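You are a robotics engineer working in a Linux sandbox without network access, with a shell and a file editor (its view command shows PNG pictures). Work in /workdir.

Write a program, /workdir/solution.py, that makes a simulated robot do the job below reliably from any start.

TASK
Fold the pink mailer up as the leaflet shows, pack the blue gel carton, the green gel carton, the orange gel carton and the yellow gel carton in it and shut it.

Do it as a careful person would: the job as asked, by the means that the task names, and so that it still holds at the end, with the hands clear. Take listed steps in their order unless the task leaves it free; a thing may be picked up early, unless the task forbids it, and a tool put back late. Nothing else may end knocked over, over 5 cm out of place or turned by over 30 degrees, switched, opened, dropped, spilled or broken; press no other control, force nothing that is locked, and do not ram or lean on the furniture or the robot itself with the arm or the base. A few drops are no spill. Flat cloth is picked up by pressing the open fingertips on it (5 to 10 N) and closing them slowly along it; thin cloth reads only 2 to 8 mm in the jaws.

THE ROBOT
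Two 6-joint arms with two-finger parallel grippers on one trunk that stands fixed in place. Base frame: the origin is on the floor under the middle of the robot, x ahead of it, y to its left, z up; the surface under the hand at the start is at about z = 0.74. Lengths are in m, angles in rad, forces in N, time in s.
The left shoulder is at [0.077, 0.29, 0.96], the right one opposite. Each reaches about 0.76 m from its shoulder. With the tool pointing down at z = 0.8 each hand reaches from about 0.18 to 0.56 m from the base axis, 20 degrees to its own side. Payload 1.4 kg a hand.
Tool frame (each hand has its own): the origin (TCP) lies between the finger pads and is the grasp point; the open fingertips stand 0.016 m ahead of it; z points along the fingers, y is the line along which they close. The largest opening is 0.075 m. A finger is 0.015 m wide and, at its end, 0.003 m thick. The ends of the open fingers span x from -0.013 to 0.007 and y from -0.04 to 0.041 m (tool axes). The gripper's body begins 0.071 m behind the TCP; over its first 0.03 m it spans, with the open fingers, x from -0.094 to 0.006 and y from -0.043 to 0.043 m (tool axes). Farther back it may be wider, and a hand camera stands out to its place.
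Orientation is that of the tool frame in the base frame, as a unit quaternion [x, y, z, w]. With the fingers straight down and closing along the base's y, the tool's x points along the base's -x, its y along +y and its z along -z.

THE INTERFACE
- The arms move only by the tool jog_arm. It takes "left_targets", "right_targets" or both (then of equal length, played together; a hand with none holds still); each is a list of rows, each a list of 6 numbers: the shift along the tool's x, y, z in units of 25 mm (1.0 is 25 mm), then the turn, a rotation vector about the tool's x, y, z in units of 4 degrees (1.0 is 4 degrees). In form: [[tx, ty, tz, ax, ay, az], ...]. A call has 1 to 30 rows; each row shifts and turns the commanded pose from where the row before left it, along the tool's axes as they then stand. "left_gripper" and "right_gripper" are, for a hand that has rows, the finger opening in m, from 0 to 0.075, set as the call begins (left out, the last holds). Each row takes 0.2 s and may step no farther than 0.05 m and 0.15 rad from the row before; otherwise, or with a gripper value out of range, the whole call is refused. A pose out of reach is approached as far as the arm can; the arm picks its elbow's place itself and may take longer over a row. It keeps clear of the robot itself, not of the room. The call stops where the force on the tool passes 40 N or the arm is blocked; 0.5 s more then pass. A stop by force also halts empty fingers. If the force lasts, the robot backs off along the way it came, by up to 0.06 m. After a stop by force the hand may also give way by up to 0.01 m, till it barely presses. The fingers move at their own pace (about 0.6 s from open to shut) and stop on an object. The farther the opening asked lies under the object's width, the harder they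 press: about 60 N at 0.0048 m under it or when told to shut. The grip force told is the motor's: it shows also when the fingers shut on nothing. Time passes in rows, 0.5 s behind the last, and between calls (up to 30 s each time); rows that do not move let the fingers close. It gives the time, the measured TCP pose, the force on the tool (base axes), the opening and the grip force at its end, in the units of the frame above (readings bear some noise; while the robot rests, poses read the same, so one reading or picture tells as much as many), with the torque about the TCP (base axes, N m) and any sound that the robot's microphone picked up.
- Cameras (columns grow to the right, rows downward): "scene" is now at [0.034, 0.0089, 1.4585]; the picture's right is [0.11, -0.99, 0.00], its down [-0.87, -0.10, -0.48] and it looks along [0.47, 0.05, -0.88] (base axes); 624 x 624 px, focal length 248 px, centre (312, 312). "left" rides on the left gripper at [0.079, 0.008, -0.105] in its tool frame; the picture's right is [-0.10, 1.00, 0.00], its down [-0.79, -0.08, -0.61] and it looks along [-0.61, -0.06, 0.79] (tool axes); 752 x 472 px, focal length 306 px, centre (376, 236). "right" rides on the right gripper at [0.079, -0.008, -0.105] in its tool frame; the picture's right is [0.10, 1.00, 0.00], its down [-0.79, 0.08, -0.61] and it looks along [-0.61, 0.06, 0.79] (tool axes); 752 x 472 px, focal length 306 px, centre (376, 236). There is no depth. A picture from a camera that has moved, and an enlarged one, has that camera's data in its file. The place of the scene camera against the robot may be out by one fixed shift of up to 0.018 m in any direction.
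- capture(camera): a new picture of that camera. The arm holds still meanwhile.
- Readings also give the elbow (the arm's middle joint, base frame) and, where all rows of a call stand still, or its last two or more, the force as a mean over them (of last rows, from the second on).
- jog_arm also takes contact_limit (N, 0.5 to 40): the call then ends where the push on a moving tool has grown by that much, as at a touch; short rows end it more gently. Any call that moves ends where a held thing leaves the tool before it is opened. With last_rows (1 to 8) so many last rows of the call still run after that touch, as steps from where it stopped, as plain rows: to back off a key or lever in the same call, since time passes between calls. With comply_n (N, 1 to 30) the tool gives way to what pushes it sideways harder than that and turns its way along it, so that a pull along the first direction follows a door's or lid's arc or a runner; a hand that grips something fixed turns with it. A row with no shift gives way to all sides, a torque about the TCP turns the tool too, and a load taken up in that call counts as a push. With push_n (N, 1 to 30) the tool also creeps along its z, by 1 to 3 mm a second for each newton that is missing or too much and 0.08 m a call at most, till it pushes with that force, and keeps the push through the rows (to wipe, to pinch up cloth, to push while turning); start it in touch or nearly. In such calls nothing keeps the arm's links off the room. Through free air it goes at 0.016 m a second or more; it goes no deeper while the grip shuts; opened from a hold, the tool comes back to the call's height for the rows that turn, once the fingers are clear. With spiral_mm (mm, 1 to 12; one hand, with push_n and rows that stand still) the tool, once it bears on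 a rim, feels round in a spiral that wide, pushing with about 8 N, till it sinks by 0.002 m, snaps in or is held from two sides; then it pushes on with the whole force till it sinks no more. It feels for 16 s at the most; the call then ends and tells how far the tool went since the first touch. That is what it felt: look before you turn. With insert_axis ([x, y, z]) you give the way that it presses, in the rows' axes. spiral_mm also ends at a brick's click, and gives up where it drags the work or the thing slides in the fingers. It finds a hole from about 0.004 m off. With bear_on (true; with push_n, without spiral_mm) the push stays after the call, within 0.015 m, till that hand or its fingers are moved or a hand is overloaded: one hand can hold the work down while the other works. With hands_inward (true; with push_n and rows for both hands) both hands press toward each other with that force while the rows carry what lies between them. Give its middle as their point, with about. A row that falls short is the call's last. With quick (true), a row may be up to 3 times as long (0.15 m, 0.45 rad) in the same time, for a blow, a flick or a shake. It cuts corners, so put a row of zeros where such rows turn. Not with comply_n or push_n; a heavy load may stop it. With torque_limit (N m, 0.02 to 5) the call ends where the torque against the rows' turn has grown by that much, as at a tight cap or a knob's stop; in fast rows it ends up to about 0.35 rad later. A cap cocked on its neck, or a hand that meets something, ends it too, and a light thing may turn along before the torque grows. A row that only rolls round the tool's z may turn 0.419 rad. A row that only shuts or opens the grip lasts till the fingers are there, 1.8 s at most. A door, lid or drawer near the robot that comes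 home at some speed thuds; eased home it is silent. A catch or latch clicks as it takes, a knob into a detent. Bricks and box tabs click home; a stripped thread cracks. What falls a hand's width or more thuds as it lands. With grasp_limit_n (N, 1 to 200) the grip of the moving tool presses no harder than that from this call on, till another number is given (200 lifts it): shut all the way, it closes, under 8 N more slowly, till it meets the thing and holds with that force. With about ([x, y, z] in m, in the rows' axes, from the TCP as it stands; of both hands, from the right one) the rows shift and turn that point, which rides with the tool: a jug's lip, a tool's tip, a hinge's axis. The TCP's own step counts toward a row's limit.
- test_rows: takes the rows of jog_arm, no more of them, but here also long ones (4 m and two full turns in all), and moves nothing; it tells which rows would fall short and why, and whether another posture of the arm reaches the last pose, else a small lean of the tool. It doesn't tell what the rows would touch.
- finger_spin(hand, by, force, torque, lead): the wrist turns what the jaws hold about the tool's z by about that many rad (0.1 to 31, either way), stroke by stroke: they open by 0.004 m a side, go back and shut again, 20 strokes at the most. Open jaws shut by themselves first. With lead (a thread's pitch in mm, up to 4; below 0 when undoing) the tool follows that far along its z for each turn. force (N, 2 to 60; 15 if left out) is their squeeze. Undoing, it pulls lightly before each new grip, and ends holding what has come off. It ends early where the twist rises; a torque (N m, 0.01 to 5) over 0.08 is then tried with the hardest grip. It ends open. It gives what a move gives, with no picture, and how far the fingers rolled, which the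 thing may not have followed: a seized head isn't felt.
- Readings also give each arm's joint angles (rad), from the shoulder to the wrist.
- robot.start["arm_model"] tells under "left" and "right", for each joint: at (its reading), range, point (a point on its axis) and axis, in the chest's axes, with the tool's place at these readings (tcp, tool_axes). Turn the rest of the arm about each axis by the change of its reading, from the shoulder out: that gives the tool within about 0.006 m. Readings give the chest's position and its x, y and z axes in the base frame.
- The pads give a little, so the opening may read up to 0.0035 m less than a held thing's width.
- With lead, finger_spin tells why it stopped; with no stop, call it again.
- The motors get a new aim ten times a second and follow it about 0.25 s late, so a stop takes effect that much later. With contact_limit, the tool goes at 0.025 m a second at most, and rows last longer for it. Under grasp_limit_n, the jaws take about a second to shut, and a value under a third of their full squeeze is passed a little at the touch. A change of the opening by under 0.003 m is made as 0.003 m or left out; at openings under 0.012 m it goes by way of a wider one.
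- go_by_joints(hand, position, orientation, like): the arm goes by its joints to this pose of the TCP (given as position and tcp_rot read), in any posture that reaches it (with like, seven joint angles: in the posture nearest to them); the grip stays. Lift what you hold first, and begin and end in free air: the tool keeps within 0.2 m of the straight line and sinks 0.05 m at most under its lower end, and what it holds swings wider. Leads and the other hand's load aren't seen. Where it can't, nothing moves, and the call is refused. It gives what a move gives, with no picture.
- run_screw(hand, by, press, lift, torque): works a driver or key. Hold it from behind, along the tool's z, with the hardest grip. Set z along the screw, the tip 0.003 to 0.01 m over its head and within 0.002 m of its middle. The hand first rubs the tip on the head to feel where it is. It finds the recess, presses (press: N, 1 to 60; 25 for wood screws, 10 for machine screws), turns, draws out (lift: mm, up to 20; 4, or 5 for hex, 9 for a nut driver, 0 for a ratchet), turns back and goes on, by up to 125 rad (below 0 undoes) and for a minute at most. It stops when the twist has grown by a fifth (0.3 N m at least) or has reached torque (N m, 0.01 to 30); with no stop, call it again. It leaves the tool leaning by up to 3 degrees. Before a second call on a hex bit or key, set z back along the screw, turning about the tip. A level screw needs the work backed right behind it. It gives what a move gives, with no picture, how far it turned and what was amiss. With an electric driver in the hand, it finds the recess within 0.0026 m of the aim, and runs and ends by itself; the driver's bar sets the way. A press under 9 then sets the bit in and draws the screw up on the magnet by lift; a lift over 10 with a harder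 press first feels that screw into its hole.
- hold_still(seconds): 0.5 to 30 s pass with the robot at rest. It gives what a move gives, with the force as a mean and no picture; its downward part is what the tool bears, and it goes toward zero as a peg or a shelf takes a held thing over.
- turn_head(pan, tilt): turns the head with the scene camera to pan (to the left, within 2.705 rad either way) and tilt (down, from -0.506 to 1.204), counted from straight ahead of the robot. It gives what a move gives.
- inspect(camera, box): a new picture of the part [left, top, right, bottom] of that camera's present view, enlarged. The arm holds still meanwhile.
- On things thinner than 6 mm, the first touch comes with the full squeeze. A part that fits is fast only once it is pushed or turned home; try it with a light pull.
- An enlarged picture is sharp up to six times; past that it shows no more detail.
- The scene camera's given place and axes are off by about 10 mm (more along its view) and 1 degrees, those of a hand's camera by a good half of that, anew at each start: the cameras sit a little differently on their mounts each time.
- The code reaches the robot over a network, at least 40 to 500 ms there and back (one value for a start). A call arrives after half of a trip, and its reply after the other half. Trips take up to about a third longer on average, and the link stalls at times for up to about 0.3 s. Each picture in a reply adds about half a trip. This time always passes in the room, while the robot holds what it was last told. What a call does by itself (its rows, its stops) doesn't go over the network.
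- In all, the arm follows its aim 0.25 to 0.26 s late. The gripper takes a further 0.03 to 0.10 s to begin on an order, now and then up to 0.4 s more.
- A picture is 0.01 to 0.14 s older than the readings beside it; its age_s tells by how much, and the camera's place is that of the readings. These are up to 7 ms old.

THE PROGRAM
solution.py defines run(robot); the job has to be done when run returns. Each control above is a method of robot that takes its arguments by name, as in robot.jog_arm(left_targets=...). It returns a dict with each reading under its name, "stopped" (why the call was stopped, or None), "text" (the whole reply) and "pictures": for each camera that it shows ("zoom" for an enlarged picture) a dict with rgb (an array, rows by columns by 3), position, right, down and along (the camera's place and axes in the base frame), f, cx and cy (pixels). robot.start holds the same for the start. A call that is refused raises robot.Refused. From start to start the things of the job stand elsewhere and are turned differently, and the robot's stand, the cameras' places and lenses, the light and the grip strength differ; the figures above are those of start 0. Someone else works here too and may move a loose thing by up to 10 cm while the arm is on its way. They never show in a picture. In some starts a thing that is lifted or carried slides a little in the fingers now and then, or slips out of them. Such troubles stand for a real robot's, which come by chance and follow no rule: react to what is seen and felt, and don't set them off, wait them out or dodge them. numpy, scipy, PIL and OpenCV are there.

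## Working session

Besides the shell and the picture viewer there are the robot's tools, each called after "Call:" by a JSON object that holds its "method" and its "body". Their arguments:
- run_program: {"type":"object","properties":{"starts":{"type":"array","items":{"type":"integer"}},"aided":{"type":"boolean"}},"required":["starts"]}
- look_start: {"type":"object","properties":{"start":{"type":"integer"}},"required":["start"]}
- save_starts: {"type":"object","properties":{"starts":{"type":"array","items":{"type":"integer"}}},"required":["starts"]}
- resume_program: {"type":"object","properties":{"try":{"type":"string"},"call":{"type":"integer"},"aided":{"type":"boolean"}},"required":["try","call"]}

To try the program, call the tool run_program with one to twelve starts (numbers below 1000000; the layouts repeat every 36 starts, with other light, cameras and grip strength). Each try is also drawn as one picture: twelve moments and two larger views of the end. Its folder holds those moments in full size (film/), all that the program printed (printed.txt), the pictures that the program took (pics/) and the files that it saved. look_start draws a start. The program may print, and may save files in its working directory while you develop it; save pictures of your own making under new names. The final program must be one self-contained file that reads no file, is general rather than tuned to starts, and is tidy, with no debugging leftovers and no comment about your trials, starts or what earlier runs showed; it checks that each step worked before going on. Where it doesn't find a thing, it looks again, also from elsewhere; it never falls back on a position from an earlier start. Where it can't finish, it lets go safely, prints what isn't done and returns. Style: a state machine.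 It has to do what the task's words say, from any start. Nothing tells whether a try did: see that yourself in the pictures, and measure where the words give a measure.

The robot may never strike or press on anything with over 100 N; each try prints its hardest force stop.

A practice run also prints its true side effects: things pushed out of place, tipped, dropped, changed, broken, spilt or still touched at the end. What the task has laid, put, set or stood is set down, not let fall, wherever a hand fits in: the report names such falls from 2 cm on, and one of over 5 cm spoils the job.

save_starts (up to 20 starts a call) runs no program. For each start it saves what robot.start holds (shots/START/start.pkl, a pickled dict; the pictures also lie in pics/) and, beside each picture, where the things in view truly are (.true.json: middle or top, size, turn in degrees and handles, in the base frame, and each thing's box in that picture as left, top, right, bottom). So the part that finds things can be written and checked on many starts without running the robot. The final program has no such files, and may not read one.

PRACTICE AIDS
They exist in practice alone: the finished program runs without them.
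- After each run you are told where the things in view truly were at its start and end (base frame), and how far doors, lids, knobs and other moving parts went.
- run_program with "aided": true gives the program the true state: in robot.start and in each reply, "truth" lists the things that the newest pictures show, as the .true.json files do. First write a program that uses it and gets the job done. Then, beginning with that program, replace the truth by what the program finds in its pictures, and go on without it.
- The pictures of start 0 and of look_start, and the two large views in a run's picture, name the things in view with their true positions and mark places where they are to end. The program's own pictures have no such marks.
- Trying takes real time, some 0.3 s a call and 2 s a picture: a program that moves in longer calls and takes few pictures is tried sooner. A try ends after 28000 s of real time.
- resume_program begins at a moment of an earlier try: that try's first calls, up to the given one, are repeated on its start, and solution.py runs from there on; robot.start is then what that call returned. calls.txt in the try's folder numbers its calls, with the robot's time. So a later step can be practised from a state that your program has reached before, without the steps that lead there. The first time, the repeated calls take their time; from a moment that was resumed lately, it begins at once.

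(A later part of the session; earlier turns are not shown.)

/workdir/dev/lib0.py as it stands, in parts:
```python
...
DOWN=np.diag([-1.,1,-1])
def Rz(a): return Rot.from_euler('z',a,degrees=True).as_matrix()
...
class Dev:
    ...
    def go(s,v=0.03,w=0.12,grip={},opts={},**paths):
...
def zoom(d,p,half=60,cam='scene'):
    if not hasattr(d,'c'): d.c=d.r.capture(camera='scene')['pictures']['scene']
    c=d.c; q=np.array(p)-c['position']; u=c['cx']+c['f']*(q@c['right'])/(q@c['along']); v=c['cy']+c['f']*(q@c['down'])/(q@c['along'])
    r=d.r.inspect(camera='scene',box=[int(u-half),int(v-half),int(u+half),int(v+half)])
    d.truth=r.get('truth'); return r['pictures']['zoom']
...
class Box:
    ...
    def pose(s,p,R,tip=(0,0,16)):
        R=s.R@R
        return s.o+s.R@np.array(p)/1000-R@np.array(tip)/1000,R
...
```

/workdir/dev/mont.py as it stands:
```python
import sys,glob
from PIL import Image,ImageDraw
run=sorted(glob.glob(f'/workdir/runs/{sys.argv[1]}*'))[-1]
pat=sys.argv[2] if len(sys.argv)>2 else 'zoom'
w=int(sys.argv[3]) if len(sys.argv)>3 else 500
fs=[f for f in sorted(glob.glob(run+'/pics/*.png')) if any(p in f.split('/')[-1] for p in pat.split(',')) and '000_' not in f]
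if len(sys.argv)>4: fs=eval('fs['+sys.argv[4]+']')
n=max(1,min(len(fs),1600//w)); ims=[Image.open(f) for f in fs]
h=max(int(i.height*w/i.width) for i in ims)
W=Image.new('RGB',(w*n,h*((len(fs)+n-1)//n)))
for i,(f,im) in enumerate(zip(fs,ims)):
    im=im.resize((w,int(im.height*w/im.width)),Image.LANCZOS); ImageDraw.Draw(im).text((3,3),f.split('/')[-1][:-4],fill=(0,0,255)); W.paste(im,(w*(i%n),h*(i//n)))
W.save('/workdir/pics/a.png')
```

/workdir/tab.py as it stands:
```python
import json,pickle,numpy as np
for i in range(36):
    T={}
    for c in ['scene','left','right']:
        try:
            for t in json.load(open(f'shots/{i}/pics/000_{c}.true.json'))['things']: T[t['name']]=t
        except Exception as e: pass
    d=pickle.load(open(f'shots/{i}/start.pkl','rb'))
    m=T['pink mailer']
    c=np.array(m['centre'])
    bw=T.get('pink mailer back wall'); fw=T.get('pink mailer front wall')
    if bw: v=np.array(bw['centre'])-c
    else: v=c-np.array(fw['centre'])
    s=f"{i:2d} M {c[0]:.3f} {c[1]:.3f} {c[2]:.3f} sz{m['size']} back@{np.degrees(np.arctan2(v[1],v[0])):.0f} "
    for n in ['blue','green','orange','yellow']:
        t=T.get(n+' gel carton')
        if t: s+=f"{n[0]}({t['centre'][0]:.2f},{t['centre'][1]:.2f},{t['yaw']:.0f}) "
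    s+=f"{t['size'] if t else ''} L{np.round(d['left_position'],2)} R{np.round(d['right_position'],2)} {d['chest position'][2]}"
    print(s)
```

```bash
cd /workdir && python3 dev/mont.py 016_start7 left 530 && cat runs/016_start7/pics/015_left.json && python3 tab.py; cat shots/7/pics/000_scene.true.json | head -c 6000
```

```text
{"position": [0.3367, 0.1735, 0.89], "right": [0.6997, 0.6438, -0.3099], "down": [0.4351, -0.0399, 0.8995], "along": [0.5667, -0.7642, -0.308], "f": 306.0, "cx": 376.0, "cy": 236.0, "age_s": 0.019} 0 M 0.347 0.139 0.741 sz[0.216, 0.133, 0.003] back@77 b(0.67,-0.20,9) g(0.66,-0.12,4) o(0.65,-0.06,7) y(0.64,0.01,3) [0.085, 0.036, 0.036] L[0.3  0.14 0.98] R[ 0.35 -0.17  0.95] 0.96
 1 M 0.286 0.177 0.741 sz[0.216, 0.133, 0.003] back@41 b(0.57,-0.17,-18) g(0.60,-0.11,-23) o(0.62,-0.04,-20) y(0.65,0.02,-24) [0.085, 0.036, 0.036] L[0.3  0.15 1.01] R[ 0.31 -0.13  0.95] 0.9599
 2 M 0.293 -0.092 0.741 sz[0.216, 0.133, 0.003] back@5 b(0.49,-0.43,-168) g(0.51,-0.49,-173) o(0.52,-0.56,-170) y(0.53,-0.63,-174) [0.085, 0.036, 0.036] L[ 0.28 -0.    0.95] R[ 0.16 -0.54  1.01] 0.96
 3 M 0.390 0.106 0.741 sz[0.216, 0.133, 0.003] back@13 b(0.64,-0.10,-144) g(0.67,-0.16,-149) o(0.71,-0.21,-146) y(0.75,-0.27,-150) [0.085, 0.036, 0.036] L[0.32 0.1  0.97] R[ 0.33 -0.22  0.99] 0.9599
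 4 M 0.283 0.175 0.741 sz[0.216, 0.133, 0.003] back@45 b(0.66,0.06,-145) g(0.69,-0.00,-150) o(0.73,-0.06,-147) y(0.77,-0.12,-151) [0.085, 0.036, 0.036] L[0.29 0.16 0.98] R[ 0.28 -0.44  1.01] 0.9601
 5 M 0.312 0.097 0.741 sz[0.216, 0.133, 0.003] back@67 b(0.58,-0.22,-4) g(0.59,-0.15,-9) o(0.60,-0.08,-6) y(0.61,-0.01,-10) [0.085, 0.036, 0.036] L[0.32 0.1  0.98] R[ 0.34 -0.21  0.97] 0.9599
 6 M 0.337 0.169 0.741 sz[0.216, 0.133, 0.003] back@13 b(0.55,-0.03,-164) g(0.57,-0.10,-169) o(0.58,-0.17,-166) y(0.60,-0.24,-170) [0.085, 0.036, 0.036] L[0.31 0.11 0.95] R[ 0.32 -0.53  0.95] 0.9599
 7 M 0.402 -0.069 0.741 sz[0.216, 0.133, 0.003] back@18 b(0.42,-0.45,-90) g(0.49,-0.46,-95) o(0.56,-0.46,-92) y(0.63,-0.47,-96) [0.085, 0.036, 0.036] L[ 0.27 -0.05  0.96] R[ 0.16 -0.54  0.99] 0.9601
 8 M 0.376 0.012 0.741 sz[0.216, 0.133, 0.003] back@31 b(0.43,-0.32,-142) g(0.47,-0.38,-148) o(0.51,-0.44,-145) y(0.54,-0.49,-149) [0.085, 0.036, 0.036] L[ 0.27 -0.01  0.95] R[ 0.27 -0.4   1.03] 0.9599
 9 M 0.357 0.334 0.741 sz[0.216, 0.133, 0.003] back@79 b(0.68,0.10,144) g(0.63,0.04,139) o(0.59,-0.01,142) y(0.55,-0.07,138) [0.085, 0.036, 0.036] L[0.36 0.35 0.95] R[ 0.38 -0.44  0.94] 0.9599
10 M 0.283 0.174 0.741 sz[0.216, 0.133, 0.003] back@72 b(0.73,0.07,146) g(0.68,0.02,141) o(0.64,-0.04,144) y(0.60,-0.09,140) [0.085, 0.036, 0.036] L[0.35 0.18 0.95] R[ 0.35 -0.48  0.95] 0.9599
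11 M 0.316 0.192 0.741 sz[0.216, 0.133, 0.003] back@62 b(0.57,-0.18,-10) g(0.58,-0.11,-15) o(0.60,-0.04,-12) y(0.62,0.02,-16) [0.085, 0.036, 0.036] L[0.28 0.18 1.02] R[ 0.27 -0.45  0.97] 0.9599
12 M 0.347 0.083 0.741 sz[0.216, 0.133, 0.003] back@31 b(0.57,-0.14,-30) g(0.61,-0.08,-35) o(0.65,-0.03,-32) y(0.69,0.03,-36) [0.085, 0.036, 0.036] L[0.35 0.18 0.95] R[ 0.35 -0.17  0.95] 0.9601
13 M 0.304 0.177 0.741 sz[0.216, 0.133, 0.003] back@64 b(0.61,-0.24,9) g(0.61,-0.17,4) o(0.60,-0.10,7) y(0.59,-0.03,3) [0.085, 0.036, 0.036] L[0.32 0.11 0.99] R[ 0.3  -0.14  0.97] 0.96
14 M 0.267 0.203 0.741 sz[0.216, 0.133, 0.003] back@80 b(0.51,-0.04,-54) g(0.57,-0.01,-59) o(0.63,0.03,-56) y(0.69,0.07,-60) [0.085, 0.036, 0.036] L[0.29 0.17 0.98] R[ 0.32 -0.08  0.95] 0.96
15 M 0.351 0.223 0.741 sz[0.216, 0.133, 0.003] back@17 b(0.56,0.03,-136) g(0.60,-0.02,-141) o(0.65,-0.07,-138) y(0.70,-0.13,-142) [0.085, 0.036, 0.036] L[0.32 0.23 0.95] R[ 0.28 -0.43  0.97] 0.9601
16 M 0.290 0.008 0.741 sz[0.216, 0.133, 0.003] back@1 b(0.25,-0.42,-84) g(0.32,-0.41,-89) o(0.39,-0.41,-86) y(0.46,-0.41,-90) [0.085, 0.036, 0.036] L[0.27 0.   0.95] R[ 0.16 -0.54  1.02] 0.96
17 M 0.324 0.141 0.741 sz[0.216, 0.133, 0.003] back@13 b(0.70,0.04,172) g(0.69,-0.03,167) o(0.67,-0.10,170) y(0.66,-0.17,166) [0.085, 0.036, 0.036] L[0.29 0.16 1.02] R[ 0.36 -0.16  0.96] 0.96
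18 M 0.342 0.192 0.741 sz[0.216, 0.133, 0.003] back@50 b(0.71,-0.14,12) g(0.70,-0.07,7) o(0.69,-0.01,10) y(0.68,0.07,6) [0.085, 0.036, 0.036] L[0.36 0.17 0.95] R[ 0.32 -0.11  0.95] 0.9601
19 M 0.305 0.147 0.741 sz[0.216, 0.133, 0.003] back@55 b(0.72,-0.01,45) g(0.67,0.04,40) o(0.62,0.09,43) y(0.58,0.14,39) [0.085, 0.036, 0.036] L[0.33 0.22 0.98] R[ 0.36 -0.47  0.95] 0.9601
20 M 0.332 0.195 0.741 sz[0.216, 0.133, 0.003] back@45 b(0.74,0.06,126) g(0.68,0.03,121) o(0.62,-0.01,124) y(0.56,-0.05,120) [0.085, 0.036, 0.036] L[0.34 0.26 0.99] R[ 0.29 -0.43  0.97] 0.9602
21 M 0.365 0.185 0.741 sz[0.216, 0.133, 0.003] back@21 b(0.49,-0.11,-62) g(0.56,-0.08,-67) o(0.62,-0.05,-64) y(0.69,-0.02,-68) [0.085, 0.036, 0.036] L[0.28 0.18 1.01] R[ 0.32 -0.11  0.95] 0.9601
22 M 0.347 0.098 0.741 sz[0.216, 0.133, 0.003] back@21 b(0.67,0.00,-148) g(0.71,-0.06,-153) o(0.74,-0.12,-150) y(0.77,-0.18,-154) [0.085, 0.036, 0.036] L[0.31 0.11 0.95] R[ 0.32 -0.53  0.95] 0.96
23 M 0.314 0.207 0.741 sz[0.216, 0.133, 0.003] back@53 b(0.58,0.04,-164) g(0.60,-0.03,-169) o(0.61,-0.10,-166) y(0.63,-0.17,-170) [0.085, 0.036, 0.036] L[0.32 0.22 0.95] R[ 0.28 -0.44  1.01] 0.9599
24 M 0.327 0.205 0.741 sz[0.216, 0.133, 0.003] back@78 b(0.69,0.07,154) g(0.65,0.01,149) o(0.62,-0.05,152) y(0.58,-0.11,148) [0.085, 0.036, 0.036] L[0.38 0.23 0.95] R[ 0.26 -0.09  1.02] 0.9601
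25 M 0.364 0.073 0.741 sz[0.216, 0.133, 0.003] back@17 b(0.75,0.04,143) g(0.70,-0.01,138) o(0.66,-0.07,141) y(0.61,-0.12,137) [0.085, 0.036, 0.036] L[0.31 0.12 0.95] R[ 0.3  -0.15  1.02] 0.9601
26 M 0.355 0.173 0.741 sz[0.216, 0.133, 0.003] back@64 b(0.50,-0.14,-48) g(0.55,-0.09,-53) o(0.61,-0.05,-50) y(0.66,-0.00,-54) [0.085, 0.036, 0.036] L[0.3  0.14 0.99] R[ 0.34 -0.5   0.95] 0.9599
27 M 0.347 0.211 0.741 sz[0.216, 0.133, 0.003] back@6 b(0.49,-0.02,-66) g(0.56,0.01,-71) o(0.63,0.03,-68) y(0.69,0.06,-72) [0.085, 0.036, 0.036] L[0.32 0.23 1.  ] R[ 0.27 -0.07  1.  ] 0.96
28 M 0.330 0.154 0.741 sz[0.216, 0.133, 0.003] back@19 b(0.56,-0.11,-134) g(0.61,-0.16,-139) o(0.65,-0.21,-136) y(0.70,-0.26,-140) [0.085, 0.036, 0.036] L[0.31 0.12 0.98] R[ 0.31 -0.55  0.95] 0.96
29 M 0.281 0.217 0.741 sz[0.216, 0.133, 0.003] back@72 b(0.68,-0.11,78) g(0.61,-0.10,73) o(0.55,-0.08,76) y(0.48,-0.06,72) [0.085, 0.036, 0.036] L[0.35 0.18 0.95] R[ 0.28 -0.44  0.99] 0.9599
30 M 0.259 0.226 0.741 sz[0.216, 0.133, 0.003] back@45 b(0.62,-0.08,94) g(0.55,-0.09,89) o(0.48,-0.09,92) y(0.41,-0.09,88) [0.085, 0.036, 0.036] L[0.28 0.18 1.  ] R[ 0.31 -0.13  0.99] 0.9602
31 M 0.378 0.004 0.741 sz[0.216, 0.133, 0.003] back@11 b(0.53,-0.51,33) g(0.49,-0.45,28) o(0.46,-0.39,31) y(0.42,-0.33,27) [0.085, 0.036, 0.036] L[ 0.27 -0.02  0.96] R[ 0.16 -0.54  1.01] 0.96
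32 M 0.306 0.103 0.741 sz[0.216, 0.133, 0.003] back@32 b(0.55,-0.08,-47) g(0.61,-0.04,-52) o(0.66,0.01,-49) y(0.71,0.05,-53) [0.085, 0.036, 0.036] L[0.36 0.17 0.95] R[ 0.32 -0.11  0.95] 0.9599
33 M 0.334 0.172 0.741 sz[0.216, 0.133, 0.003] back@16 b(0.65,0.02,135) g(0.59,-0.03,130) o(0.54,-0.07,133) y(0.49,-0.12,129) [0.085, 0.036, 0.036] L[0.28 0.18 1.01] R[ 0.31 -0.12  0.98] 0.96
34 M 0.366 0.163 0.741 sz[0.216, 0.133, 0.003] back@74 b(0.68,0.01,146) g(0.64,-0.04,141) o(0.60,-0.10,144) y(0.55,-0.16,140) [0.085, 0.036, 0.036] L[0.31 0.12 0.95] R[ 0.32 -0.1   0.95] 0.96
35 M 0.298 0.206 0.741 sz[0.216, 0.133, 0.003] back@37 b(0.60,-0.01,-163) g(0.61,-0.08,-168) o(0.63,-0.15,-165) y(0.65,-0.22,-169) [0.085, 0.036, 0.036] L[0.35 0.19 0.95] R[ 0.34 -0.51  0.95] 0.96
{"time_s": 0.0, "things": [{"name": "pink mailer", "centre": [0.402, -0.069, 0.741], "size": [0.216, 0.133, 0.003], "yaw": -71.0, "tilt": 0, "foot_top_z": [0.74, 0.743], "box": [240, 307, 314, 379]}, {"name": "blue gel carton", "centre": [0.419, -0.454, 0.766], "size": [0.085, 0.036, 0.036], "yaw": -90.0, "tilt": 0, "foot_top_z": [0.748, 0.784], "box": [368, 279, 398, 302]}, {"name": "pink mailer inside", "top": [0.406, -0.068, 0.743], "size": [0.172, 0.106], "yaw": -71.0}, {"name": "green gel carton", "centre": [0.489, -0.457, 0.766], "size": [0.085, 0.036, 0.036], "yaw": -95.0, "tilt": 0, "foot_top_z": [0.748, 0.784], "box": [359, 265, 388, 285]}, {"name": "orange gel carton", "centre": [0.559, -0.461, 0.766], "size": [0.085, 0.036, 0.036], "yaw": -92.0, "tilt": 0, "foot_top_z": [0.748, 0.784], "box": [350, 250, 378, 270]}, {"name": "yellow gel carton", "centre": [0.629, -0.465, 0.766], "size": [0.085, 0.036, 0.036], "yaw": -96.0, "tilt": 0, "foot_top_z": [0.748, 0.784], "box": [343, 238, 369, 256]}, {"name":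 "pink mailer front wall", "centre": [0.309, -0.1, 0.741], "moves": "turns", "axis": [-0.32, 0.95, 0.0], "pivot": [0.339, -0.09, 0.741], "now": 0.0, "shut_open": [90.0, 0.0], "box": [256, 333, 328, 396]}, {"name": "pink mailer left front ear", "centre": [0.267, 0.028, 0.741], "handles": [[0.263, 0.053, 0.741]], "moves": "turns", "axis": [0.95, 0.32, 0.0], "pivot": [0.275, -0.001, 0.741], "now": -0.0, "shut_open": [90.0, 0.0], "box": [238, 380, 269, 407]}, {"name": "pink mailer left outer wall", "centre": [0.357, 0.064, 0.741], "moves": "turns", "axis": [0.95, 0.32, 0.0], "pivot": [0.367, 0.034, 0.741], "now": 0.0, "shut_open": [90.0, 0.0], "box": [210, 346, 255, 395]}, {"name": "pink mailer left wall top", "centre": [0.346, 0.097, 0.741], "moves": "turns", "axis": [0.95, 0.32, 0.0], "pivot": [0.347, 0.094, 0.741], "now": 0.0, "shut_open": [90.0, 0.0], "box": [209, 360, 235, 395]}, {"name": "pink mailer left inner wall", "centre": [0.335, 0.129, 0.741], "handles": [[0.328, 0.151, 0.741]], "moves": "turns", "axis": [0.95, 0.32, 0.0], "pivot": [0.345, 0.1, 0.741], "now": 0.0, "shut_open": [90.0, 0.0], "box": [190, 361, 233, 411]}, {"name": "pink mailer right front ear", "centre": [0.353, -0.227, 0.741], "handles": [[0.365, -0.249, 0.741]], "moves": "turns", "axis": [-0.95, -0.32, 0.0], "pivot": [0.342, -0.2, 0.741], "now": -0.0, "shut_open": [90.0, 0.0], "box": [315, 323, 339, 347]}, {"name": "pink mailer back wall", "centre": [0.495, -0.038, 0.741], "moves": "turns", "axis": [0.32, -0.95, 0.0], "pivot": [0.465, -0.048, 0.741], "now": -0.0, "shut_open": [90.0, 0.0], "box": [219, 327, 228, 341]}, {"name": "pink mailer left back ear", "centre": [0.451, 0.09, 0.741], "handles": [[0.439, 0.112, 0.741]], "moves": "turns", "axis": [0.95, 0.32, 0.0], "pivot": [0.462, 0.062, 0.741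], "now": 0.0, "shut_open": [90.0, 0.0], "box": [204, 331, 229, 357]}, {"name": "pink mailer right outer wall", "centre": [0.446, -0.202, 0.741], "moves": "turns", "axis": [-0.95, -0.32, 0.0], "pivot": [0.436, -0.172, 0.741], "now": 0.0, "shut_open": [90.0, 0.0], "box": [288, 294, 330, 333]}, {"name": "pink mailer right wall top", "centre": [0.458, -0.235, 0.741], "moves": "turns", "axis": [-0.95, -0.32, 0.0], "pivot": [0.456, -0.231, 0.741], "now": 0.0, "shut_open": [90.0, 0.0], "box": [303, 294, 330, 320]}]}
```

View /workdir/pics/a.png

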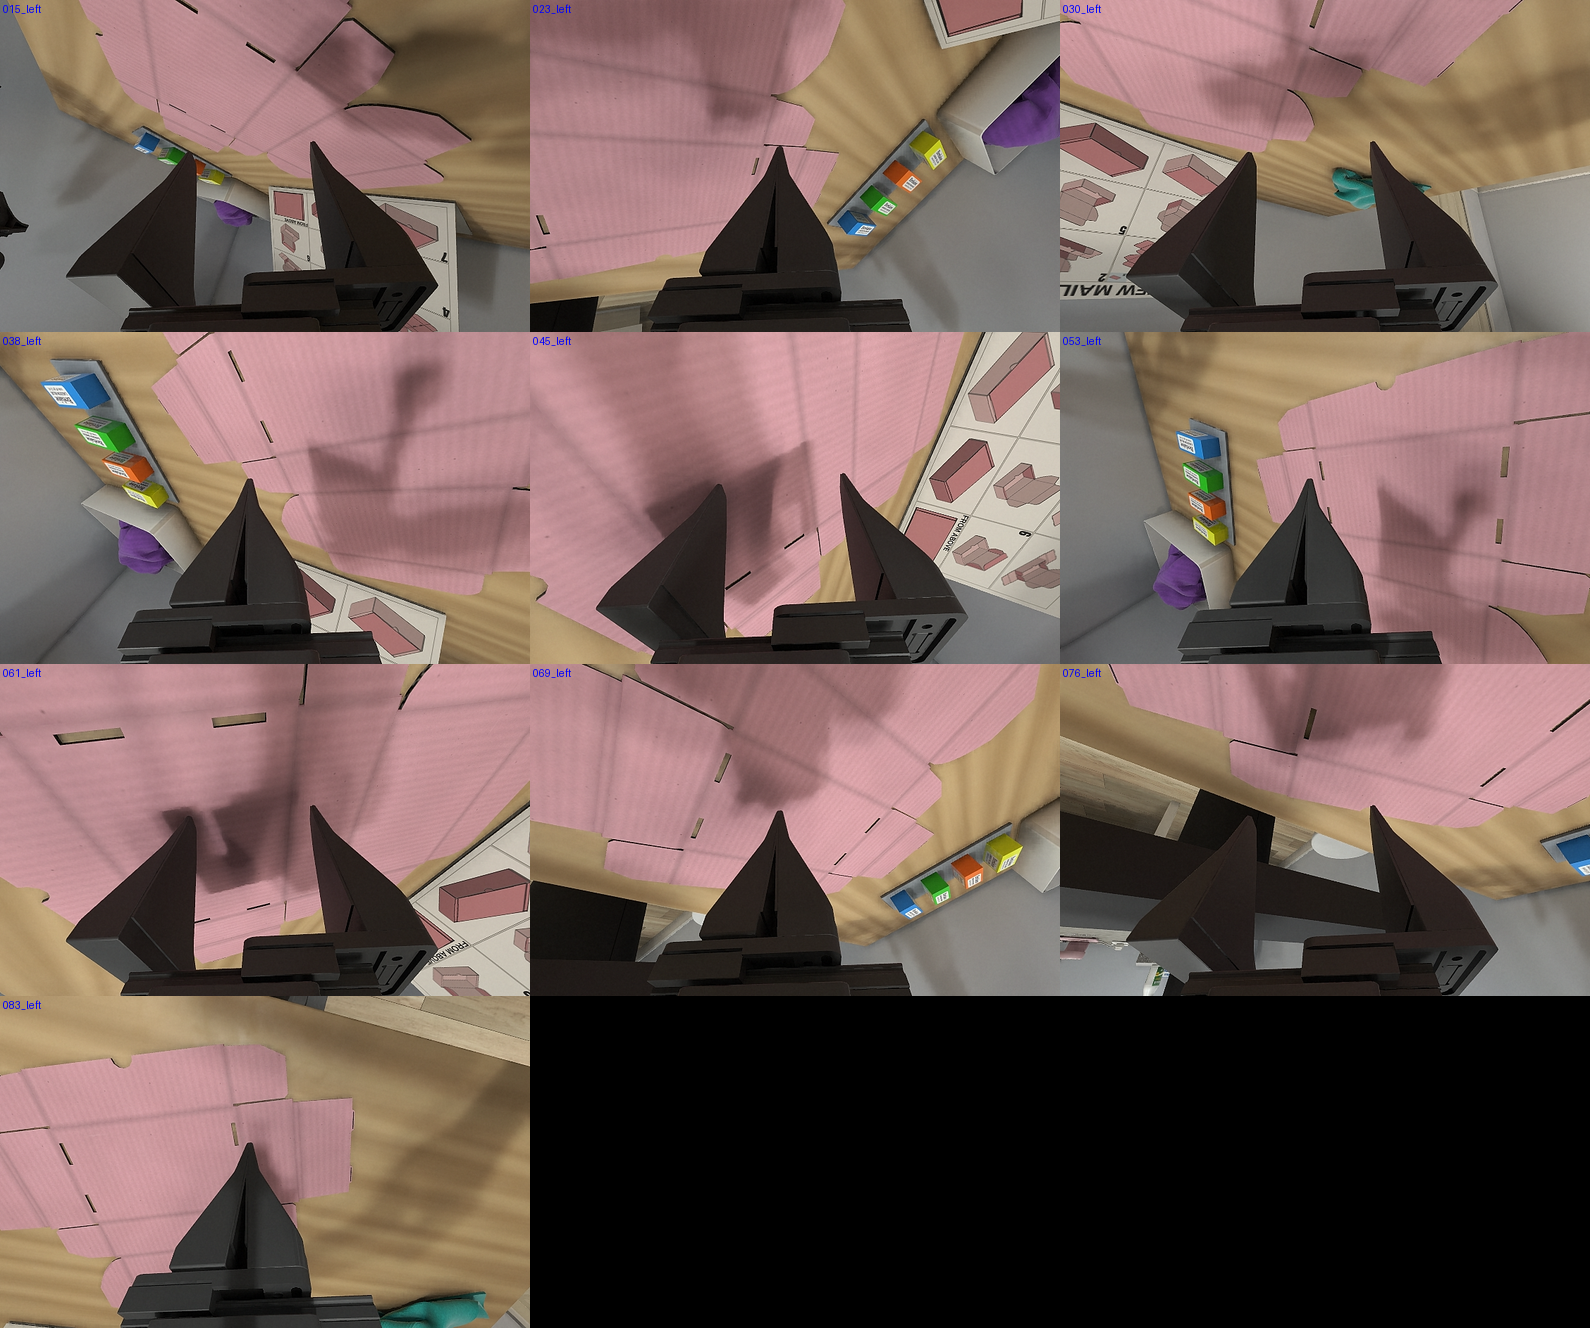

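```bash
cd /workdir && cat topdown.py && cat > solution.py <<'E'
import sys,os,pickle; sys.path.insert(0,'/workdir/dev')
from lib0 import *
def run(robot):
    d=Dev(robot); b=Box(robot.start['truth'])
    away={'left':([0.12,0.62,1.08],Rz(75)@DOWN),'right':([0.12,-0.62,1.08],Rz(-75)@DOWN)}
    P={}
    for h,s in(('left',1),('right',-1)):
        p,R=d.cmd[h]; B=np.array([0.06,0.3*s]); a0=np.degrees(np.arctan2(*(p[:2]-B)[::-1]))
        P[h]=[((*(B+0.32*np.array([np.cos(np.radians(a)),np.sin(np.radians(a))])),1.02),Rz(a)@DOWN) for a in np.linspace(a0,85*s,6)]
    d.go(**P,v=0.045,w=0.14)
    robot.turn_head(pan=0.0,tilt=1.0)
    Z=[zoom(d,[0.42,0.0,0.74],200)]
    Z.append(zoom(d,b.pose([0,70,0],DOWN,(0,0,0))[0],115)); T=d.truth
    c=np.mean([t['centre'] for t in robot.start['truth'] if 'carton' in t['name']],0)
    Z.append(zoom(d,c,60))
    pickle.dump((d.c,Z,robot.start['truth'],T,d.truth),open('survey.pkl','wb'))
E
```

```text
import pickle,numpy as np,cv2
def top(p,x0=-0.1,x1=1.0,y0=-0.75,y1=0.75,s=300,z=0.74):
    H=int((x1-x0)*s);W=int((y1-y0)*s)
    X,Y=np.meshgrid(x1-np.arange(H)/s,y1-np.arange(W)/s,indexing='ij')
    P=np.stack([X,Y,np.full_like(X,z)],-1)-p['position']
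    d=P@p['along']
    return cv2.remap(p['rgb'],(p['cx']+p['f']*(P@p['right'])/d).astype('f4'),(p['cy']+p['f']*(P@p['down'])/d).astype('f4'),cv2.INTER_LINEAR)
if __name__=='__main__':
  ims=[]
  for i in range(36):
    d=pickle.load(open(f'shots/{i}/start.pkl','rb'))
    im=top(d['pictures']['scene']).copy()
    f=lambda x,y:(int((0.75-y)*300),int((1.0-x)*300))
    for y in(0.3,-0.3):
        cv2.circle(im,f(0.06,y),4,(255,0,0),-1); cv2.circle(im,f(0.06,y),150,(255,0,0),1)
    cv2.drawMarker(im,f(0.35,0),(0,0,255)); cv2.putText(im,str(i),(5,25),0,0.8,(255,255,0),2)
    ims.append(im)
  for k in range(2):
    a=ims[18*k:18*k+18]+[ims[0]*0]*2
    cv2.imwrite(f'pics/top{k}.png',np.vstack([np.hstack(a[4*r:4*r+4]) for r in range(5)])[:,:,::-1])
```

Call:
{"method": "run_program", "body": {"starts": [0,1,2,3,4,5,6,7,8,9,10,11], "aided": true}}

```text
start 0: the program crashed; ended at 0 s after 0 calls; force stops 0; side effects: none; picture: runs/017_start0/film.png
truly, at the start (base frame, m): pink mailer middle [0.347, 0.139, 0.741], turned -13.0 degrees; blue gel carton middle [0.666, -0.195, 0.766], turned 9.0 degrees; pink mailer inside top [0.348, 0.143, 0.743], turned -13.0 degrees; green gel carton middle [0.659, -0.125, 0.766], turned 4.0 degrees; orange gel carton middle [0.651, -0.056, 0.766], turned 7.0 degrees; yellow gel carton middle [0.644, 0.014, 0.766], turned 3.0 degrees; pink mailer front wall middle [0.325, 0.043, 0.741], turned to 0.0 degrees (shut 90.0, open 0.0); pink mailer left outer wall middle [0.21, 0.17, 0.741], turned to 0.0 degrees (shut 90.0, open 0.0); pink mailer back wall middle [0.369, 0.234, 0.741], turned to -0.0 degrees (shut 90.0, open 0.0); pink mailer left front ear middle [0.194, 0.075, 0.741], turned to -0.0 degrees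 (shut 90.0, open 0.0); pink mailer left back ear middle [0.237, 0.263, 0.741], turned to 0.0 degrees (shut 90.0, open 0.0); pink mailer right outer wall middle [0.483, 0.107, 0.741], turned to 0.0 degrees (shut 90.0, open 0.0); pink mailer right front ear middle [0.456, 0.014, 0.741], turned to -0.0 degrees (shut 90.0, open 0.0); pink mailer right back ear middle [0.5, 0.203, 0.741], turned to 0.0 degrees (shut 90.0, open 0.0); pink mailer lid middle [0.391, 0.328, 0.741], turned to 0.0 degrees (shut 90.0, open 0.0); pink mailer right wall top middle [0.517, 0.099, 0.741], turned to 0.0 degrees (shut 90.0, open 0.0)
truly, at the end (base frame, m): pink mailer middle [0.347, 0.139, 0.741], turned -13.0 degrees; blue gel carton middle [0.666, -0.195, 0.766], turned 9.0 degrees; pink mailer inside top [0.348, 0.143, 0.743], turned -13.0 degrees; green gel carton middle [0.659, -0.125, 0.766], turned 4.0 degrees; orange gel carton middle [0.651, -0.056, 0.766], turned 7.0 degrees; yellow gel carton middle [0.644, 0.014, 0.766], turned 3.0 degrees; pink mailer front wall middle [0.325, 0.043, 0.741], turned to 0.0 degrees (shut 90.0, open 0.0); pink mailer left outer wall middle [0.21, 0.17, 0.741], turned to 0.0 degrees (shut 90.0, open 0.0); pink mailer back wall middle [0.369, 0.234, 0.741], turned to -0.0 degrees (shut 90.0, open 0.0); pink mailer left front ear middle [0.194, 0.075, 0.741], turned to -0.0 degrees (shut 90.0, open 0.0); pink mailer left back ear middle [0.237, 0.263, 0.741], turned to 0.0 degrees (shut 90.0, open 0.0); pink mailer right outer wall middle [0.483, 0.107, 0.741], turned to 0.0 degrees (shut 90.0, open 0.0); pink mailer right front ear middle [0.456, 0.014, 0.741], turned to -0.0 degrees (shut 90.0, open 0.0); pink mailer right back ear middle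 [0.5, 0.203, 0.741], turned to 0.0 degrees (shut 90.0, open 0.0); pink mailer lid middle [0.391, 0.328, 0.741], turned to 0.0 degrees (shut 90.0, open 0.0); pink mailer right wall top middle [0.517, 0.099, 0.741], turned to 0.0 degrees (shut 90.0, open 0.0)
truly, parts that move: pink mailer front wall turns from 90 (shut) to 0 (open) degrees: 0 at the start, 0 to 0 on the way, 0 at the end; pink mailer left outer wall turns from 90 (shut) to 0 (open) degrees: 0 at the start, 0 to 0 on the way, 0 at the end; pink mailer back wall turns from 90 (shut) to 0 (open) degrees: -0 at the start, -0 to -0 on the way, -0 at the end; pink mailer left front ear turns from 90 (shut) to 0 (open) degrees: -0 at the start, -0 to -0 on the way, -0 at the end; pink mailer left back ear turns from 90 (shut) to 0 (open) degrees: 0 at the start, 0 to 0 on the way, 0 at the end; pink mailer right outer wall turns from 90 (shut) to 0 (open) degrees: 0 at the start, 0 to 0 on the way, 0 at the end; pink mailer right front ear turns from 90 (shut) to 0 (open) degrees: -0 at the start, -0 to -0 on the way, -0 at the end; pink mailer right back ear turns from 90 (shut) to 0 (open) degrees: 0 at the start, 0 to 0 on the way, 0 at the end
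Traceback (most recent call last):
  File "solution.py", line 10, in run
    d.go(**P,v=0.045,w=0.14)
    ~~~~^^^^^^^^^^^^^^^^^^^^
  File "/workdir/dev/lib0.py", line 28, in go
    if margin(h,*b)<0.01: raise Exception(f'infeasible {h} {b[0]} {ik(h,*b)}')
                          ^^^^^^^^^^^^^^^^^^^^^^^^^^^^^^^^^^^^^^^^^^^^^^^^^^^^
Exception: infeasible left [0.327  0.1236 1.02  ] [-0.5839  0.3799  1.2108  1.5509 -0.     -0.    ]

start 1: the program crashed; ended at 0 s after 0 calls; force stops 0; side effects: none; picture: runs/017_start1/film.png
truly, at the start (base frame, m): pink mailer middle [0.286, 0.177, 0.741], turned -49.0 degrees; blue gel carton middle [0.572, -0.173, 0.766], turned -18.0 degrees; pink mailer inside top [0.289, 0.179, 0.743], turned -49.0 degrees; green gel carton middle [0.597, -0.107, 0.766], turned -23.0 degrees; orange gel carton middle [0.621, -0.042, 0.766], turned -20.0 degrees; yellow gel carton middle [0.646, 0.024, 0.766], turned -24.0 degrees; pink mailer right front ear middle [0.3, 0.012, 0.741], turned to -0.0 degrees (shut 90.0, open 0.0); pink mailer right inner wall middle [0.422, 0.018, 0.741], turned to 0.0 degrees (shut 90.0, open 0.0); pink mailer front wall middle [0.211, 0.113, 0.741], turned to 0.0 degrees (shut 90.0, open 0.0); pink mailer back wall middle [0.36, 0.241, 0.741], turned to -0.0 degrees (shut 90.0, open 0.0); pink mailer right wall top middle [0.399, 0.044, 0.741], turned to 0.0 degrees (shut 90.0, open 0.0); pink mailer right outer wall middle [0.377, 0.07, 0.741], turned to 0.0 degrees (shut 90.0, open 0.0); pink mailer right back ear middle [0.447, 0.137, 0.741], turned to 0.0 degrees (shut 90.0, open 0.0); pink mailer left outer wall middle [0.195, 0.283, 0.741], turned to 0.0 degrees (shut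 90.0, open 0.0); pink mailer left back ear middle [0.272, 0.342, 0.741], turned to 0.0 degrees (shut 90.0, open 0.0); pink mailer left wall top middle [0.172, 0.31, 0.741], turned to 0.0 degrees (shut 90.0, open 0.0)
truly, at the end (base frame, m): pink mailer middle [0.286, 0.177, 0.741], turned -49.0 degrees; blue gel carton middle [0.572, -0.173, 0.766], turned -18.0 degrees; pink mailer inside top [0.289, 0.179, 0.743], turned -49.0 degrees; green gel carton middle [0.597, -0.107, 0.766], turned -23.0 degrees; orange gel carton middle [0.621, -0.042, 0.766], turned -20.0 degrees; yellow gel carton middle [0.646, 0.024, 0.766], turned -24.0 degrees; pink mailer right front ear middle [0.3, 0.012, 0.741], turned to -0.0 degrees (shut 90.0, open 0.0); pink mailer right inner wall middle [0.422, 0.018, 0.741], turned to 0.0 degrees (shut 90.0, open 0.0); pink mailer front wall middle [0.211, 0.113, 0.741], turned to 0.0 degrees (shut 90.0, open 0.0); pink mailer back wall middle [0.36, 0.241, 0.741], turned to -0.0 degrees (shut 90.0, open 0.0); pink mailer right wall top middle [0.399, 0.044, 0.741], turned to 0.0 degrees (shut 90.0, open 0.0); pink mailer right outer wall middle [0.377, 0.07, 0.741], turned to 0.0 degrees (shut 90.0, open 0.0); pink mailer right back ear middle [0.447, 0.137, 0.741], turned to 0.0 degrees (shut 90.0, open 0.0); pink mailer left outer wall middle [0.195, 0.283, 0.741], turned to 0.0 degrees (shut 90.0, open 0.0); pink mailer left back ear middle [0.272, 0.342, 0.741], turned to 0.0 degrees (shut 90.0, open 0.0); pink mailer left wall top middle [0.172, 0.31, 0.741], turned to 0.0 degrees (shut 90.0, open 0.0)
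truly, parts that move: pink mailer right front ear turns from 90 (shut) to 0 (open) degrees: -0 at the start, -0 to -0 on the way, -0 at the end; pink mailer right inner wall turns from 90 (shut) to 0 (open) degrees: 0 at the start, 0 to 0 on the way, 0 at the end; pink mailer front wall turns from 90 (shut) to 0 (open) degrees: 0 at the start, 0 to 0 on the way, 0 at the end; pink mailer back wall turns from 90 (shut) to 0 (open) degrees: -0 at the start, -0 to -0 on the way, -0 at the end; pink mailer right wall top turns from 90 (shut) to 0 (open) degrees: 0 at the start, 0 to 0 on the way, 0 at the end; pink mailer right outer wall turns from 90 (shut) to 0 (open) degrees: 0 at the start, 0 to 0 on the way, 0 at the end; pink mailer right back ear turns from 90 (shut) to 0 (open) degrees: 0 at the start, 0 to 0 on the way, 0 at the end; pink mailer left outer wall turns from 90 (shut) to 0 (open) degrees: 0 at the start, 0 to 0 on the way, 0 at the end
Traceback (most recent call last):
  File "solution.py", line 10, in run
    d.go(**P,v=0.045,w=0.14)
    ~~~~^^^^^^^^^^^^^^^^^^^^
  File "/workdir/dev/lib0.py", line 28, in go
    if margin(h,*b)<0.01: raise Exception(f'infeasible {h} {b[0]} {ik(h,*b)}')
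                          ^^^^^^^^^^^^^^^^^^^^^^^^^^^^^^^^^^^^^^^^^^^^^^^^^^^^
Exception: infeasible left [0.3319 0.1312 1.02  ] [-0.5555  0.3799  1.2108  1.5509  0.     -0.    ]

start 2: the program crashed; ended at 0 s after 0 calls; force stops 0; side effects: none; picture: runs/017_start2/film.png
truly, at the start (base frame, m): pink mailer middle [0.293, -0.092, 0.741], turned -86.0 degrees; blue gel carton middle [0.495, -0.426, 0.766], turned -168.0 degrees; pink mailer inside top [0.297, -0.091, 0.743], turned -86.0 degrees; green gel carton middle [0.506, -0.495, 0.766], turned -173.0 degrees; orange gel carton middle [0.518, -0.564, 0.766], turned -170.0 degrees; yellow gel carton middle [0.529, -0.633, 0.766], turned -174.0 degrees; pink mailer left outer wall middle [0.283, 0.048, 0.741], turned to 0.0 degrees (shut 90.0, open 0.0); pink mailer left wall top middle [0.28, 0.083, 0.741], turned to 0.0 degrees (shut 90.0, open 0.0); pink mailer left front ear middle [0.187, 0.036, 0.741], turned to -0.0 degrees (shut 90.0, open 0.0); pink mailer left back ear middle [0.38, 0.05, 0.741], turned to 0.0 degrees (shut 90.0, open 0.0); pink mailer left inner wall middle [0.277, 0.117, 0.741], turned to 0.0 degrees (shut 90.0, open 0.0); pink mailer front wall middle [0.196, -0.099, 0.741], turned to 0.0 degrees (shut 90.0, open 0.0); pink mailer back wall middle [0.391, -0.084, 0.741], turned to -0.0 degrees (shut 90.0, open 0.0); pink mailer left lid wing middle [0.48, 0.043, 0.741], turned to 0.0 degrees (shut 90.0, open 0.0); pink mailer lid middle [0.487, -0.077, 0.741], turned to 0.0 degrees (shut 90.0, open 0.0); pink mailer right outer wall middle [0.304, -0.231, 0.741], turned to 0.0 degrees (shut 90.0, open 0.0)
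truly, at the end (base frame, m): pink mailer middle [0.293, -0.092, 0.741], turned -86.0 degrees; blue gel carton middle [0.495, -0.426, 0.766], turned -168.0 degrees; pink mailer inside top [0.297, -0.091, 0.743], turned -86.0 degrees; green gel carton middle [0.506, -0.495, 0.766], turned -173.0 degrees; orange gel carton middle [0.518, -0.564, 0.766], turned -170.0 degrees; yellow gel carton middle [0.529, -0.633, 0.766], turned -174.0 degrees; pink mailer left outer wall middle [0.283, 0.048, 0.741], turned to 0.0 degrees (shut 90.0, open 0.0); pink mailer left wall top middle [0.28, 0.083, 0.741], turned to 0.0 degrees (shut 90.0, open 0.0); pink mailer left front ear middle [0.187, 0.036, 0.741], turned to -0.0 degrees (shut 90.0, open 0.0); pink mailer left back ear middle [0.38, 0.05, 0.741], turned to 0.0 degrees (shut 90.0, open 0.0); pink mailer left inner wall middle [0.277, 0.117, 0.741], turned to 0.0 degrees (shut 90.0, open 0.0); pink mailer front wall middle [0.196, -0.099, 0.741], turned to 0.0 degrees (shut 90.0, open 0.0); pink mailer back wall middle [0.391, -0.084, 0.741], turned to -0.0 degrees (shut 90.0, open 0.0); pink mailer left lid wing middle [0.48, 0.043, 0.741], turned to 0.0 degrees (shut 90.0, open 0.0); pink mailer lid middle [0.487, -0.077, 0.741], turned to 0.0 degrees (shut 90.0, open 0.0); pink mailer right outer wall middle [0.304, -0.231, 0.741], turned to 0.0 degrees (shut 90.0, open 0.0)
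truly, parts that move: pink mailer left outer wall turns from 90 (shut) to 0 (open) degrees: 0 at the start, 0 to 0 on the way, 0 at the end; pink mailer left wall top turns from 90 (shut) to 0 (open) degrees: 0 at the start, 0 to 0 on the way, 0 at the end; pink mailer left front ear turns from 90 (shut) to 0 (open) degrees: -0 at the start, -0 to -0 on the way, -0 at the end; pink mailer left back ear turns from 90 (shut) to 0 (open) degrees: 0 at the start, 0 to 0 on the way, 0 at the end; pink mailer left inner wall turns from 90 (shut) to 0 (open) degrees: 0 at the start, 0 to 0 on the way, 0 at the end; pink mailer front wall turns from 90 (shut) to 0 (open) degrees: 0 at the start, 0 to 0 on the way, 0 at the end; pink mailer back wall turns from 90 (shut) to 0 (open) degrees: -0 at the start, -0 to -0 on the way, -0 at the end; pink mailer left lid wing turns from 90 (shut) to 0 (open) degrees: 0 at the start, 0 to 0 on the way, 0 at the end
Traceback (most recent call last):
  File "solution.py", line 10, in run
    d.go(**P,v=0.045,w=0.14)
    ~~~~^^^^^^^^^^^^^^^^^^^^
  File "/workdir/dev/lib0.py", line 28, in go
    if margin(h,*b)<0.01: raise Exception(f'infeasible {h} {b[0]} {ik(h,*b)}')
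                          ^^^^^^^^^^^^^^^^^^^^^^^^^^^^^^^^^^^^^^^^^^^^^^^^^^^^
Exception: infeasible left [0.2448 0.0388 1.02  ] [-0.955   0.3799  1.2108  1.5509 -0.     -0.    ]

start 3: the program crashed; ended at 0 s after 0 calls; force stops 0; side effects: none; picture: runs/017_start3/film.png
truly, at the start (base frame, m): pink mailer middle [0.39, 0.106, 0.741], turned -77.0 degrees; blue gel carton middle [0.635, -0.099, 0.766], turned -144.0 degrees; pink mailer inside top [0.394, 0.107, 0.743], turned -77.0 degrees; green gel carton middle [0.674, -0.157, 0.766], turned -149.0 degrees; orange gel carton middle [0.712, -0.215, 0.766], turned -146.0 degrees; yellow gel carton middle [0.751, -0.274, 0.766], turned -150.0 degrees; pink mailer front wall middle [0.294, 0.083, 0.741], turned to 0.0 degrees (shut 90.0, open 0.0); pink mailer left front ear middle [0.265, 0.215, 0.741], turned to -0.0 degrees (shut 90.0, open 0.0); pink mailer left outer wall middle [0.358, 0.242, 0.741], turned to 0.0 degrees (shut 90.0, open 0.0); pink mailer right front ear middle [0.326, -0.048, 0.741], turned to -0.0 degrees (shut 90.0, open 0.0); pink mailer back wall middle [0.485, 0.128, 0.741], turned to -0.0 degrees (shut 90.0, open 0.0); pink mailer left wall top middle [0.35, 0.276, 0.741], turned to 0.0 degrees (shut 90.0, open 0.0); pink mailer right outer wall middle [0.422, -0.03, 0.741], turned to 0.0 degrees (shut 90.0, open 0.0); pink mailer right inner wall middle [0.437, -0.098, 0.741], turned to 0.0 degrees (shut 90.0, open 0.0); pink mailer left back ear middle [0.453, 0.259, 0.741], turned to 0.0 degrees (shut 90.0, open 0.0); pink mailer left inner wall middle [0.342, 0.309, 0.741], turned to 0.0 degrees (shut 90.0, open 0.0)
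truly, at the end (base frame, m): pink mailer middle [0.39, 0.106, 0.741], turned -77.0 degrees; blue gel carton middle [0.635, -0.099, 0.766], turned -144.0 degrees; pink mailer inside top [0.394, 0.107, 0.743], turned -77.0 degrees; green gel carton middle [0.674, -0.157, 0.766], turned -149.0 degrees; orange gel carton middle [0.712, -0.215, 0.766], turned -146.0 degrees; yellow gel carton middle [0.751, -0.274, 0.766], turned -150.0 degrees; pink mailer front wall middle [0.294, 0.083, 0.741], turned to 0.0 degrees (shut 90.0, open 0.0); pink mailer left front ear middle [0.265, 0.215, 0.741], turned to -0.0 degrees (shut 90.0, open 0.0); pink mailer left outer wall middle [0.358, 0.242, 0.741], turned to 0.0 degrees (shut 90.0, open 0.0); pink mailer right front ear middle [0.326, -0.048, 0.741], turned to -0.0 degrees (shut 90.0, open 0.0); pink mailer back wall middle [0.485, 0.128, 0.741], turned to -0.0 degrees (shut 90.0, open 0.0); pink mailer left wall top middle [0.35, 0.276, 0.741], turned to 0.0 degrees (shut 90.0, open 0.0); pink mailer right outer wall middle [0.422, -0.03, 0.741], turned to 0.0 degrees (shut 90.0, open 0.0); pink mailer right inner wall middle [0.437, -0.098, 0.741], turned to 0.0 degrees (shut 90.0, open 0.0); pink mailer left back ear middle [0.453, 0.259, 0.741], turned to 0.0 degrees (shut 90.0, open 0.0); pink mailer left inner wall middle [0.342, 0.309, 0.741], turned to 0.0 degrees (shut 90.0, open 0.0)
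truly, parts that move: pink mailer front wall turns from 90 (shut) to 0 (open) degrees: 0 at the start, 0 to 0 on the way, 0 at the end; pink mailer left front ear turns from 90 (shut) to 0 (open) degrees: -0 at the start, -0 to -0 on the way, -0 at the end; pink mailer left outer wall turns from 90 (shut) to 0 (open) degrees: 0 at the start, 0 to 0 on the way, 0 at the end; pink mailer right front ear turns from 90 (shut) to 0 (open) degrees: -0 at the start, -0 to -0 on the way, -0 at the end; pink mailer back wall turns from 90 (shut) to 0 (open) degrees: -0 at the start, -0 to -0 on the way, -0 at the end; pink mailer left wall top turns from 90 (shut) to 0 (open) degrees: 0 at the start, 0 to 0 on the way, 0 at the end; pink mailer right outer wall turns from 90 (shut) to 0 (open) degrees: 0 at the start, 0 to 0 on the way, 0 at the end; pink mailer right inner wall turns from 90 (shut) to 0 (open) degrees: 0 at the start, 0 to 0 on the way, 0 at the end
Traceback (most recent call last):
  File "solution.py", line 10, in run
    d.go(**P,v=0.045,w=0.14)
    ~~~~^^^^^^^^^^^^^^^^^^^^
  File "/workdir/dev/lib0.py", line 28, in go
    if margin(h,*b)<0.01: raise Exception(f'infeasible {h} {b[0]} {ik(h,*b)}')
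                          ^^^^^^^^^^^^^^^^^^^^^^^^^^^^^^^^^^^^^^^^^^^^^^^^^^^^
Exception: infeasible left [0.3136 0.1048 1.02  ] [-0.656   0.3799  1.2108  1.5509 -0.     -0.    ]

start 4: the program crashed; ended at 0 s after 0 calls; force stops 0; side effects: none; picture: runs/017_start4/film.png
truly, at the start (base frame, m): pink mailer middle [0.283, 0.175, 0.741], turned -45.0 degrees; blue gel carton middle [0.656, 0.055, 0.766], turned -145.0 degrees; pink mailer inside top [0.286, 0.178, 0.743], turned -45.0 degrees; green gel carton middle [0.693, -0.004, 0.766], turned -150.0 degrees; orange gel carton middle [0.731, -0.063, 0.766], turned -147.0 degrees; yellow gel carton middle [0.768, -0.122, 0.766], turned -151.0 degrees; pink mailer front wall middle [0.214, 0.107, 0.741], turned to 0.0 degrees (shut 90.0, open 0.0); pink mailer back wall middle [0.353, 0.244, 0.741], turned to -0.0 degrees (shut 90.0, open 0.0); pink mailer right outer wall middle [0.381, 0.075, 0.741], turned to 0.0 degrees (shut 90.0, open 0.0); pink mailer right front ear middle [0.309, 0.011, 0.741], turned to -0.0 degrees (shut 90.0, open 0.0); pink mailer left outer wall middle [0.185, 0.275, 0.741], turned to 0.0 degrees (shut 90.0, open 0.0); pink mailer right back ear middle [0.447, 0.147, 0.741], turned to 0.0 degrees (shut 90.0, open 0.0); pink mailer right wall top middle [0.406, 0.051, 0.741], turned to 0.0 degrees (shut 90.0, open 0.0); pink mailer left back ear middle [0.258, 0.339, 0.741], turned to 0.0 degrees (shut 90.0, open 0.0); pink mailer right inner wall middle [0.43, 0.026, 0.741], turned to 0.0 degrees (shut 90.0, open 0.0); pink mailer lid middle [0.422, 0.312, 0.741], turned to 0.0 degrees (shut 90.0, open 0.0)
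truly, at the end (base frame, m): pink mailer middle [0.283, 0.175, 0.741], turned -45.0 degrees; blue gel carton middle [0.656, 0.055, 0.766], turned -145.0 degrees; pink mailer inside top [0.286, 0.178, 0.743], turned -45.0 degrees; green gel carton middle [0.693, -0.004, 0.766], turned -150.0 degrees; orange gel carton middle [0.731, -0.063, 0.766], turned -147.0 degrees; yellow gel carton middle [0.768, -0.122, 0.766], turned -151.0 degrees; pink mailer front wall middle [0.214, 0.107, 0.741], turned to 0.0 degrees (shut 90.0, open 0.0); pink mailer back wall middle [0.353, 0.244, 0.741], turned to -0.0 degrees (shut 90.0, open 0.0); pink mailer right outer wall middle [0.381, 0.075, 0.741], turned to 0.0 degrees (shut 90.0, open 0.0); pink mailer right front ear middle [0.309, 0.011, 0.741], turned to -0.0 degrees (shut 90.0, open 0.0); pink mailer left outer wall middle [0.185, 0.275, 0.741], turned to 0.0 degrees (shut 90.0, open 0.0); pink mailer right back ear middle [0.447, 0.147, 0.741], turned to 0.0 degrees (shut 90.0, open 0.0); pink mailer right wall top middle [0.406, 0.051, 0.741], turned to 0.0 degrees (shut 90.0, open 0.0); pink mailer left back ear middle [0.258, 0.339, 0.741], turned to 0.0 degrees (shut 90.0, open 0.0); pink mailer right inner wall middle [0.43, 0.026, 0.741], turned to 0.0 degrees (shut 90.0, open 0.0); pink mailer lid middle [0.422, 0.312, 0.741], turned to 0.0 degrees (shut 90.0, open 0.0)
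truly, parts that move: pink mailer front wall turns from 90 (shut) to 0 (open) degrees: 0 at the start, 0 to 0 on the way, 0 at the end; pink mailer back wall turns from 90 (shut) to 0 (open) degrees: -0 at the start, -0 to -0 on the way, -0 at the end; pink mailer right outer wall turns from 90 (shut) to 0 (open) degrees: 0 at the start, 0 to 0 on the way, 0 at the end; pink mailer right front ear turns from 90 (shut) to 0 (open) degrees: -0 at the start, -0 to -0 on the way, -0 at the end; pink mailer left outer wall turns from 90 (shut) to 0 (open) degrees: 0 at the start, 0 to 0 on the way, 0 at the end; pink mailer right back ear turns from 90 (shut) to 0 (open) degrees: 0 at the start, 0 to 0 on the way, 0 at the end; pink mailer right wall top turns from 90 (shut) to 0 (open) degrees: 0 at the start, 0 to 0 on the way, 0 at the end; pink mailer left back ear turns from 90 (shut) to 0 (open) degrees: 0 at the start, 0 to 0 on the way, 0 at the end
Traceback (most recent call last):
  File "solution.py", line 10, in run
    d.go(**P,v=0.045,w=0.14)
    ~~~~^^^^^^^^^^^^^^^^^^^^
  File "/workdir/dev/lib0.py", line 28, in go
    if margin(h,*b)<0.01: raise Exception(f'infeasible {h} {b[0]} {ik(h,*b)}')
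                          ^^^^^^^^^^^^^^^^^^^^^^^^^^^^^^^^^^^^^^^^^^^^^^^^^^^^
Exception: infeasible left [0.3346 0.1356 1.02  ] [-0.5395  0.3799  1.2108  1.5509 -0.      0.    ]

start 5: the program crashed; ended at 0 s after 0 calls; force stops 0; side effects: none; picture: runs/017_start5/film.png
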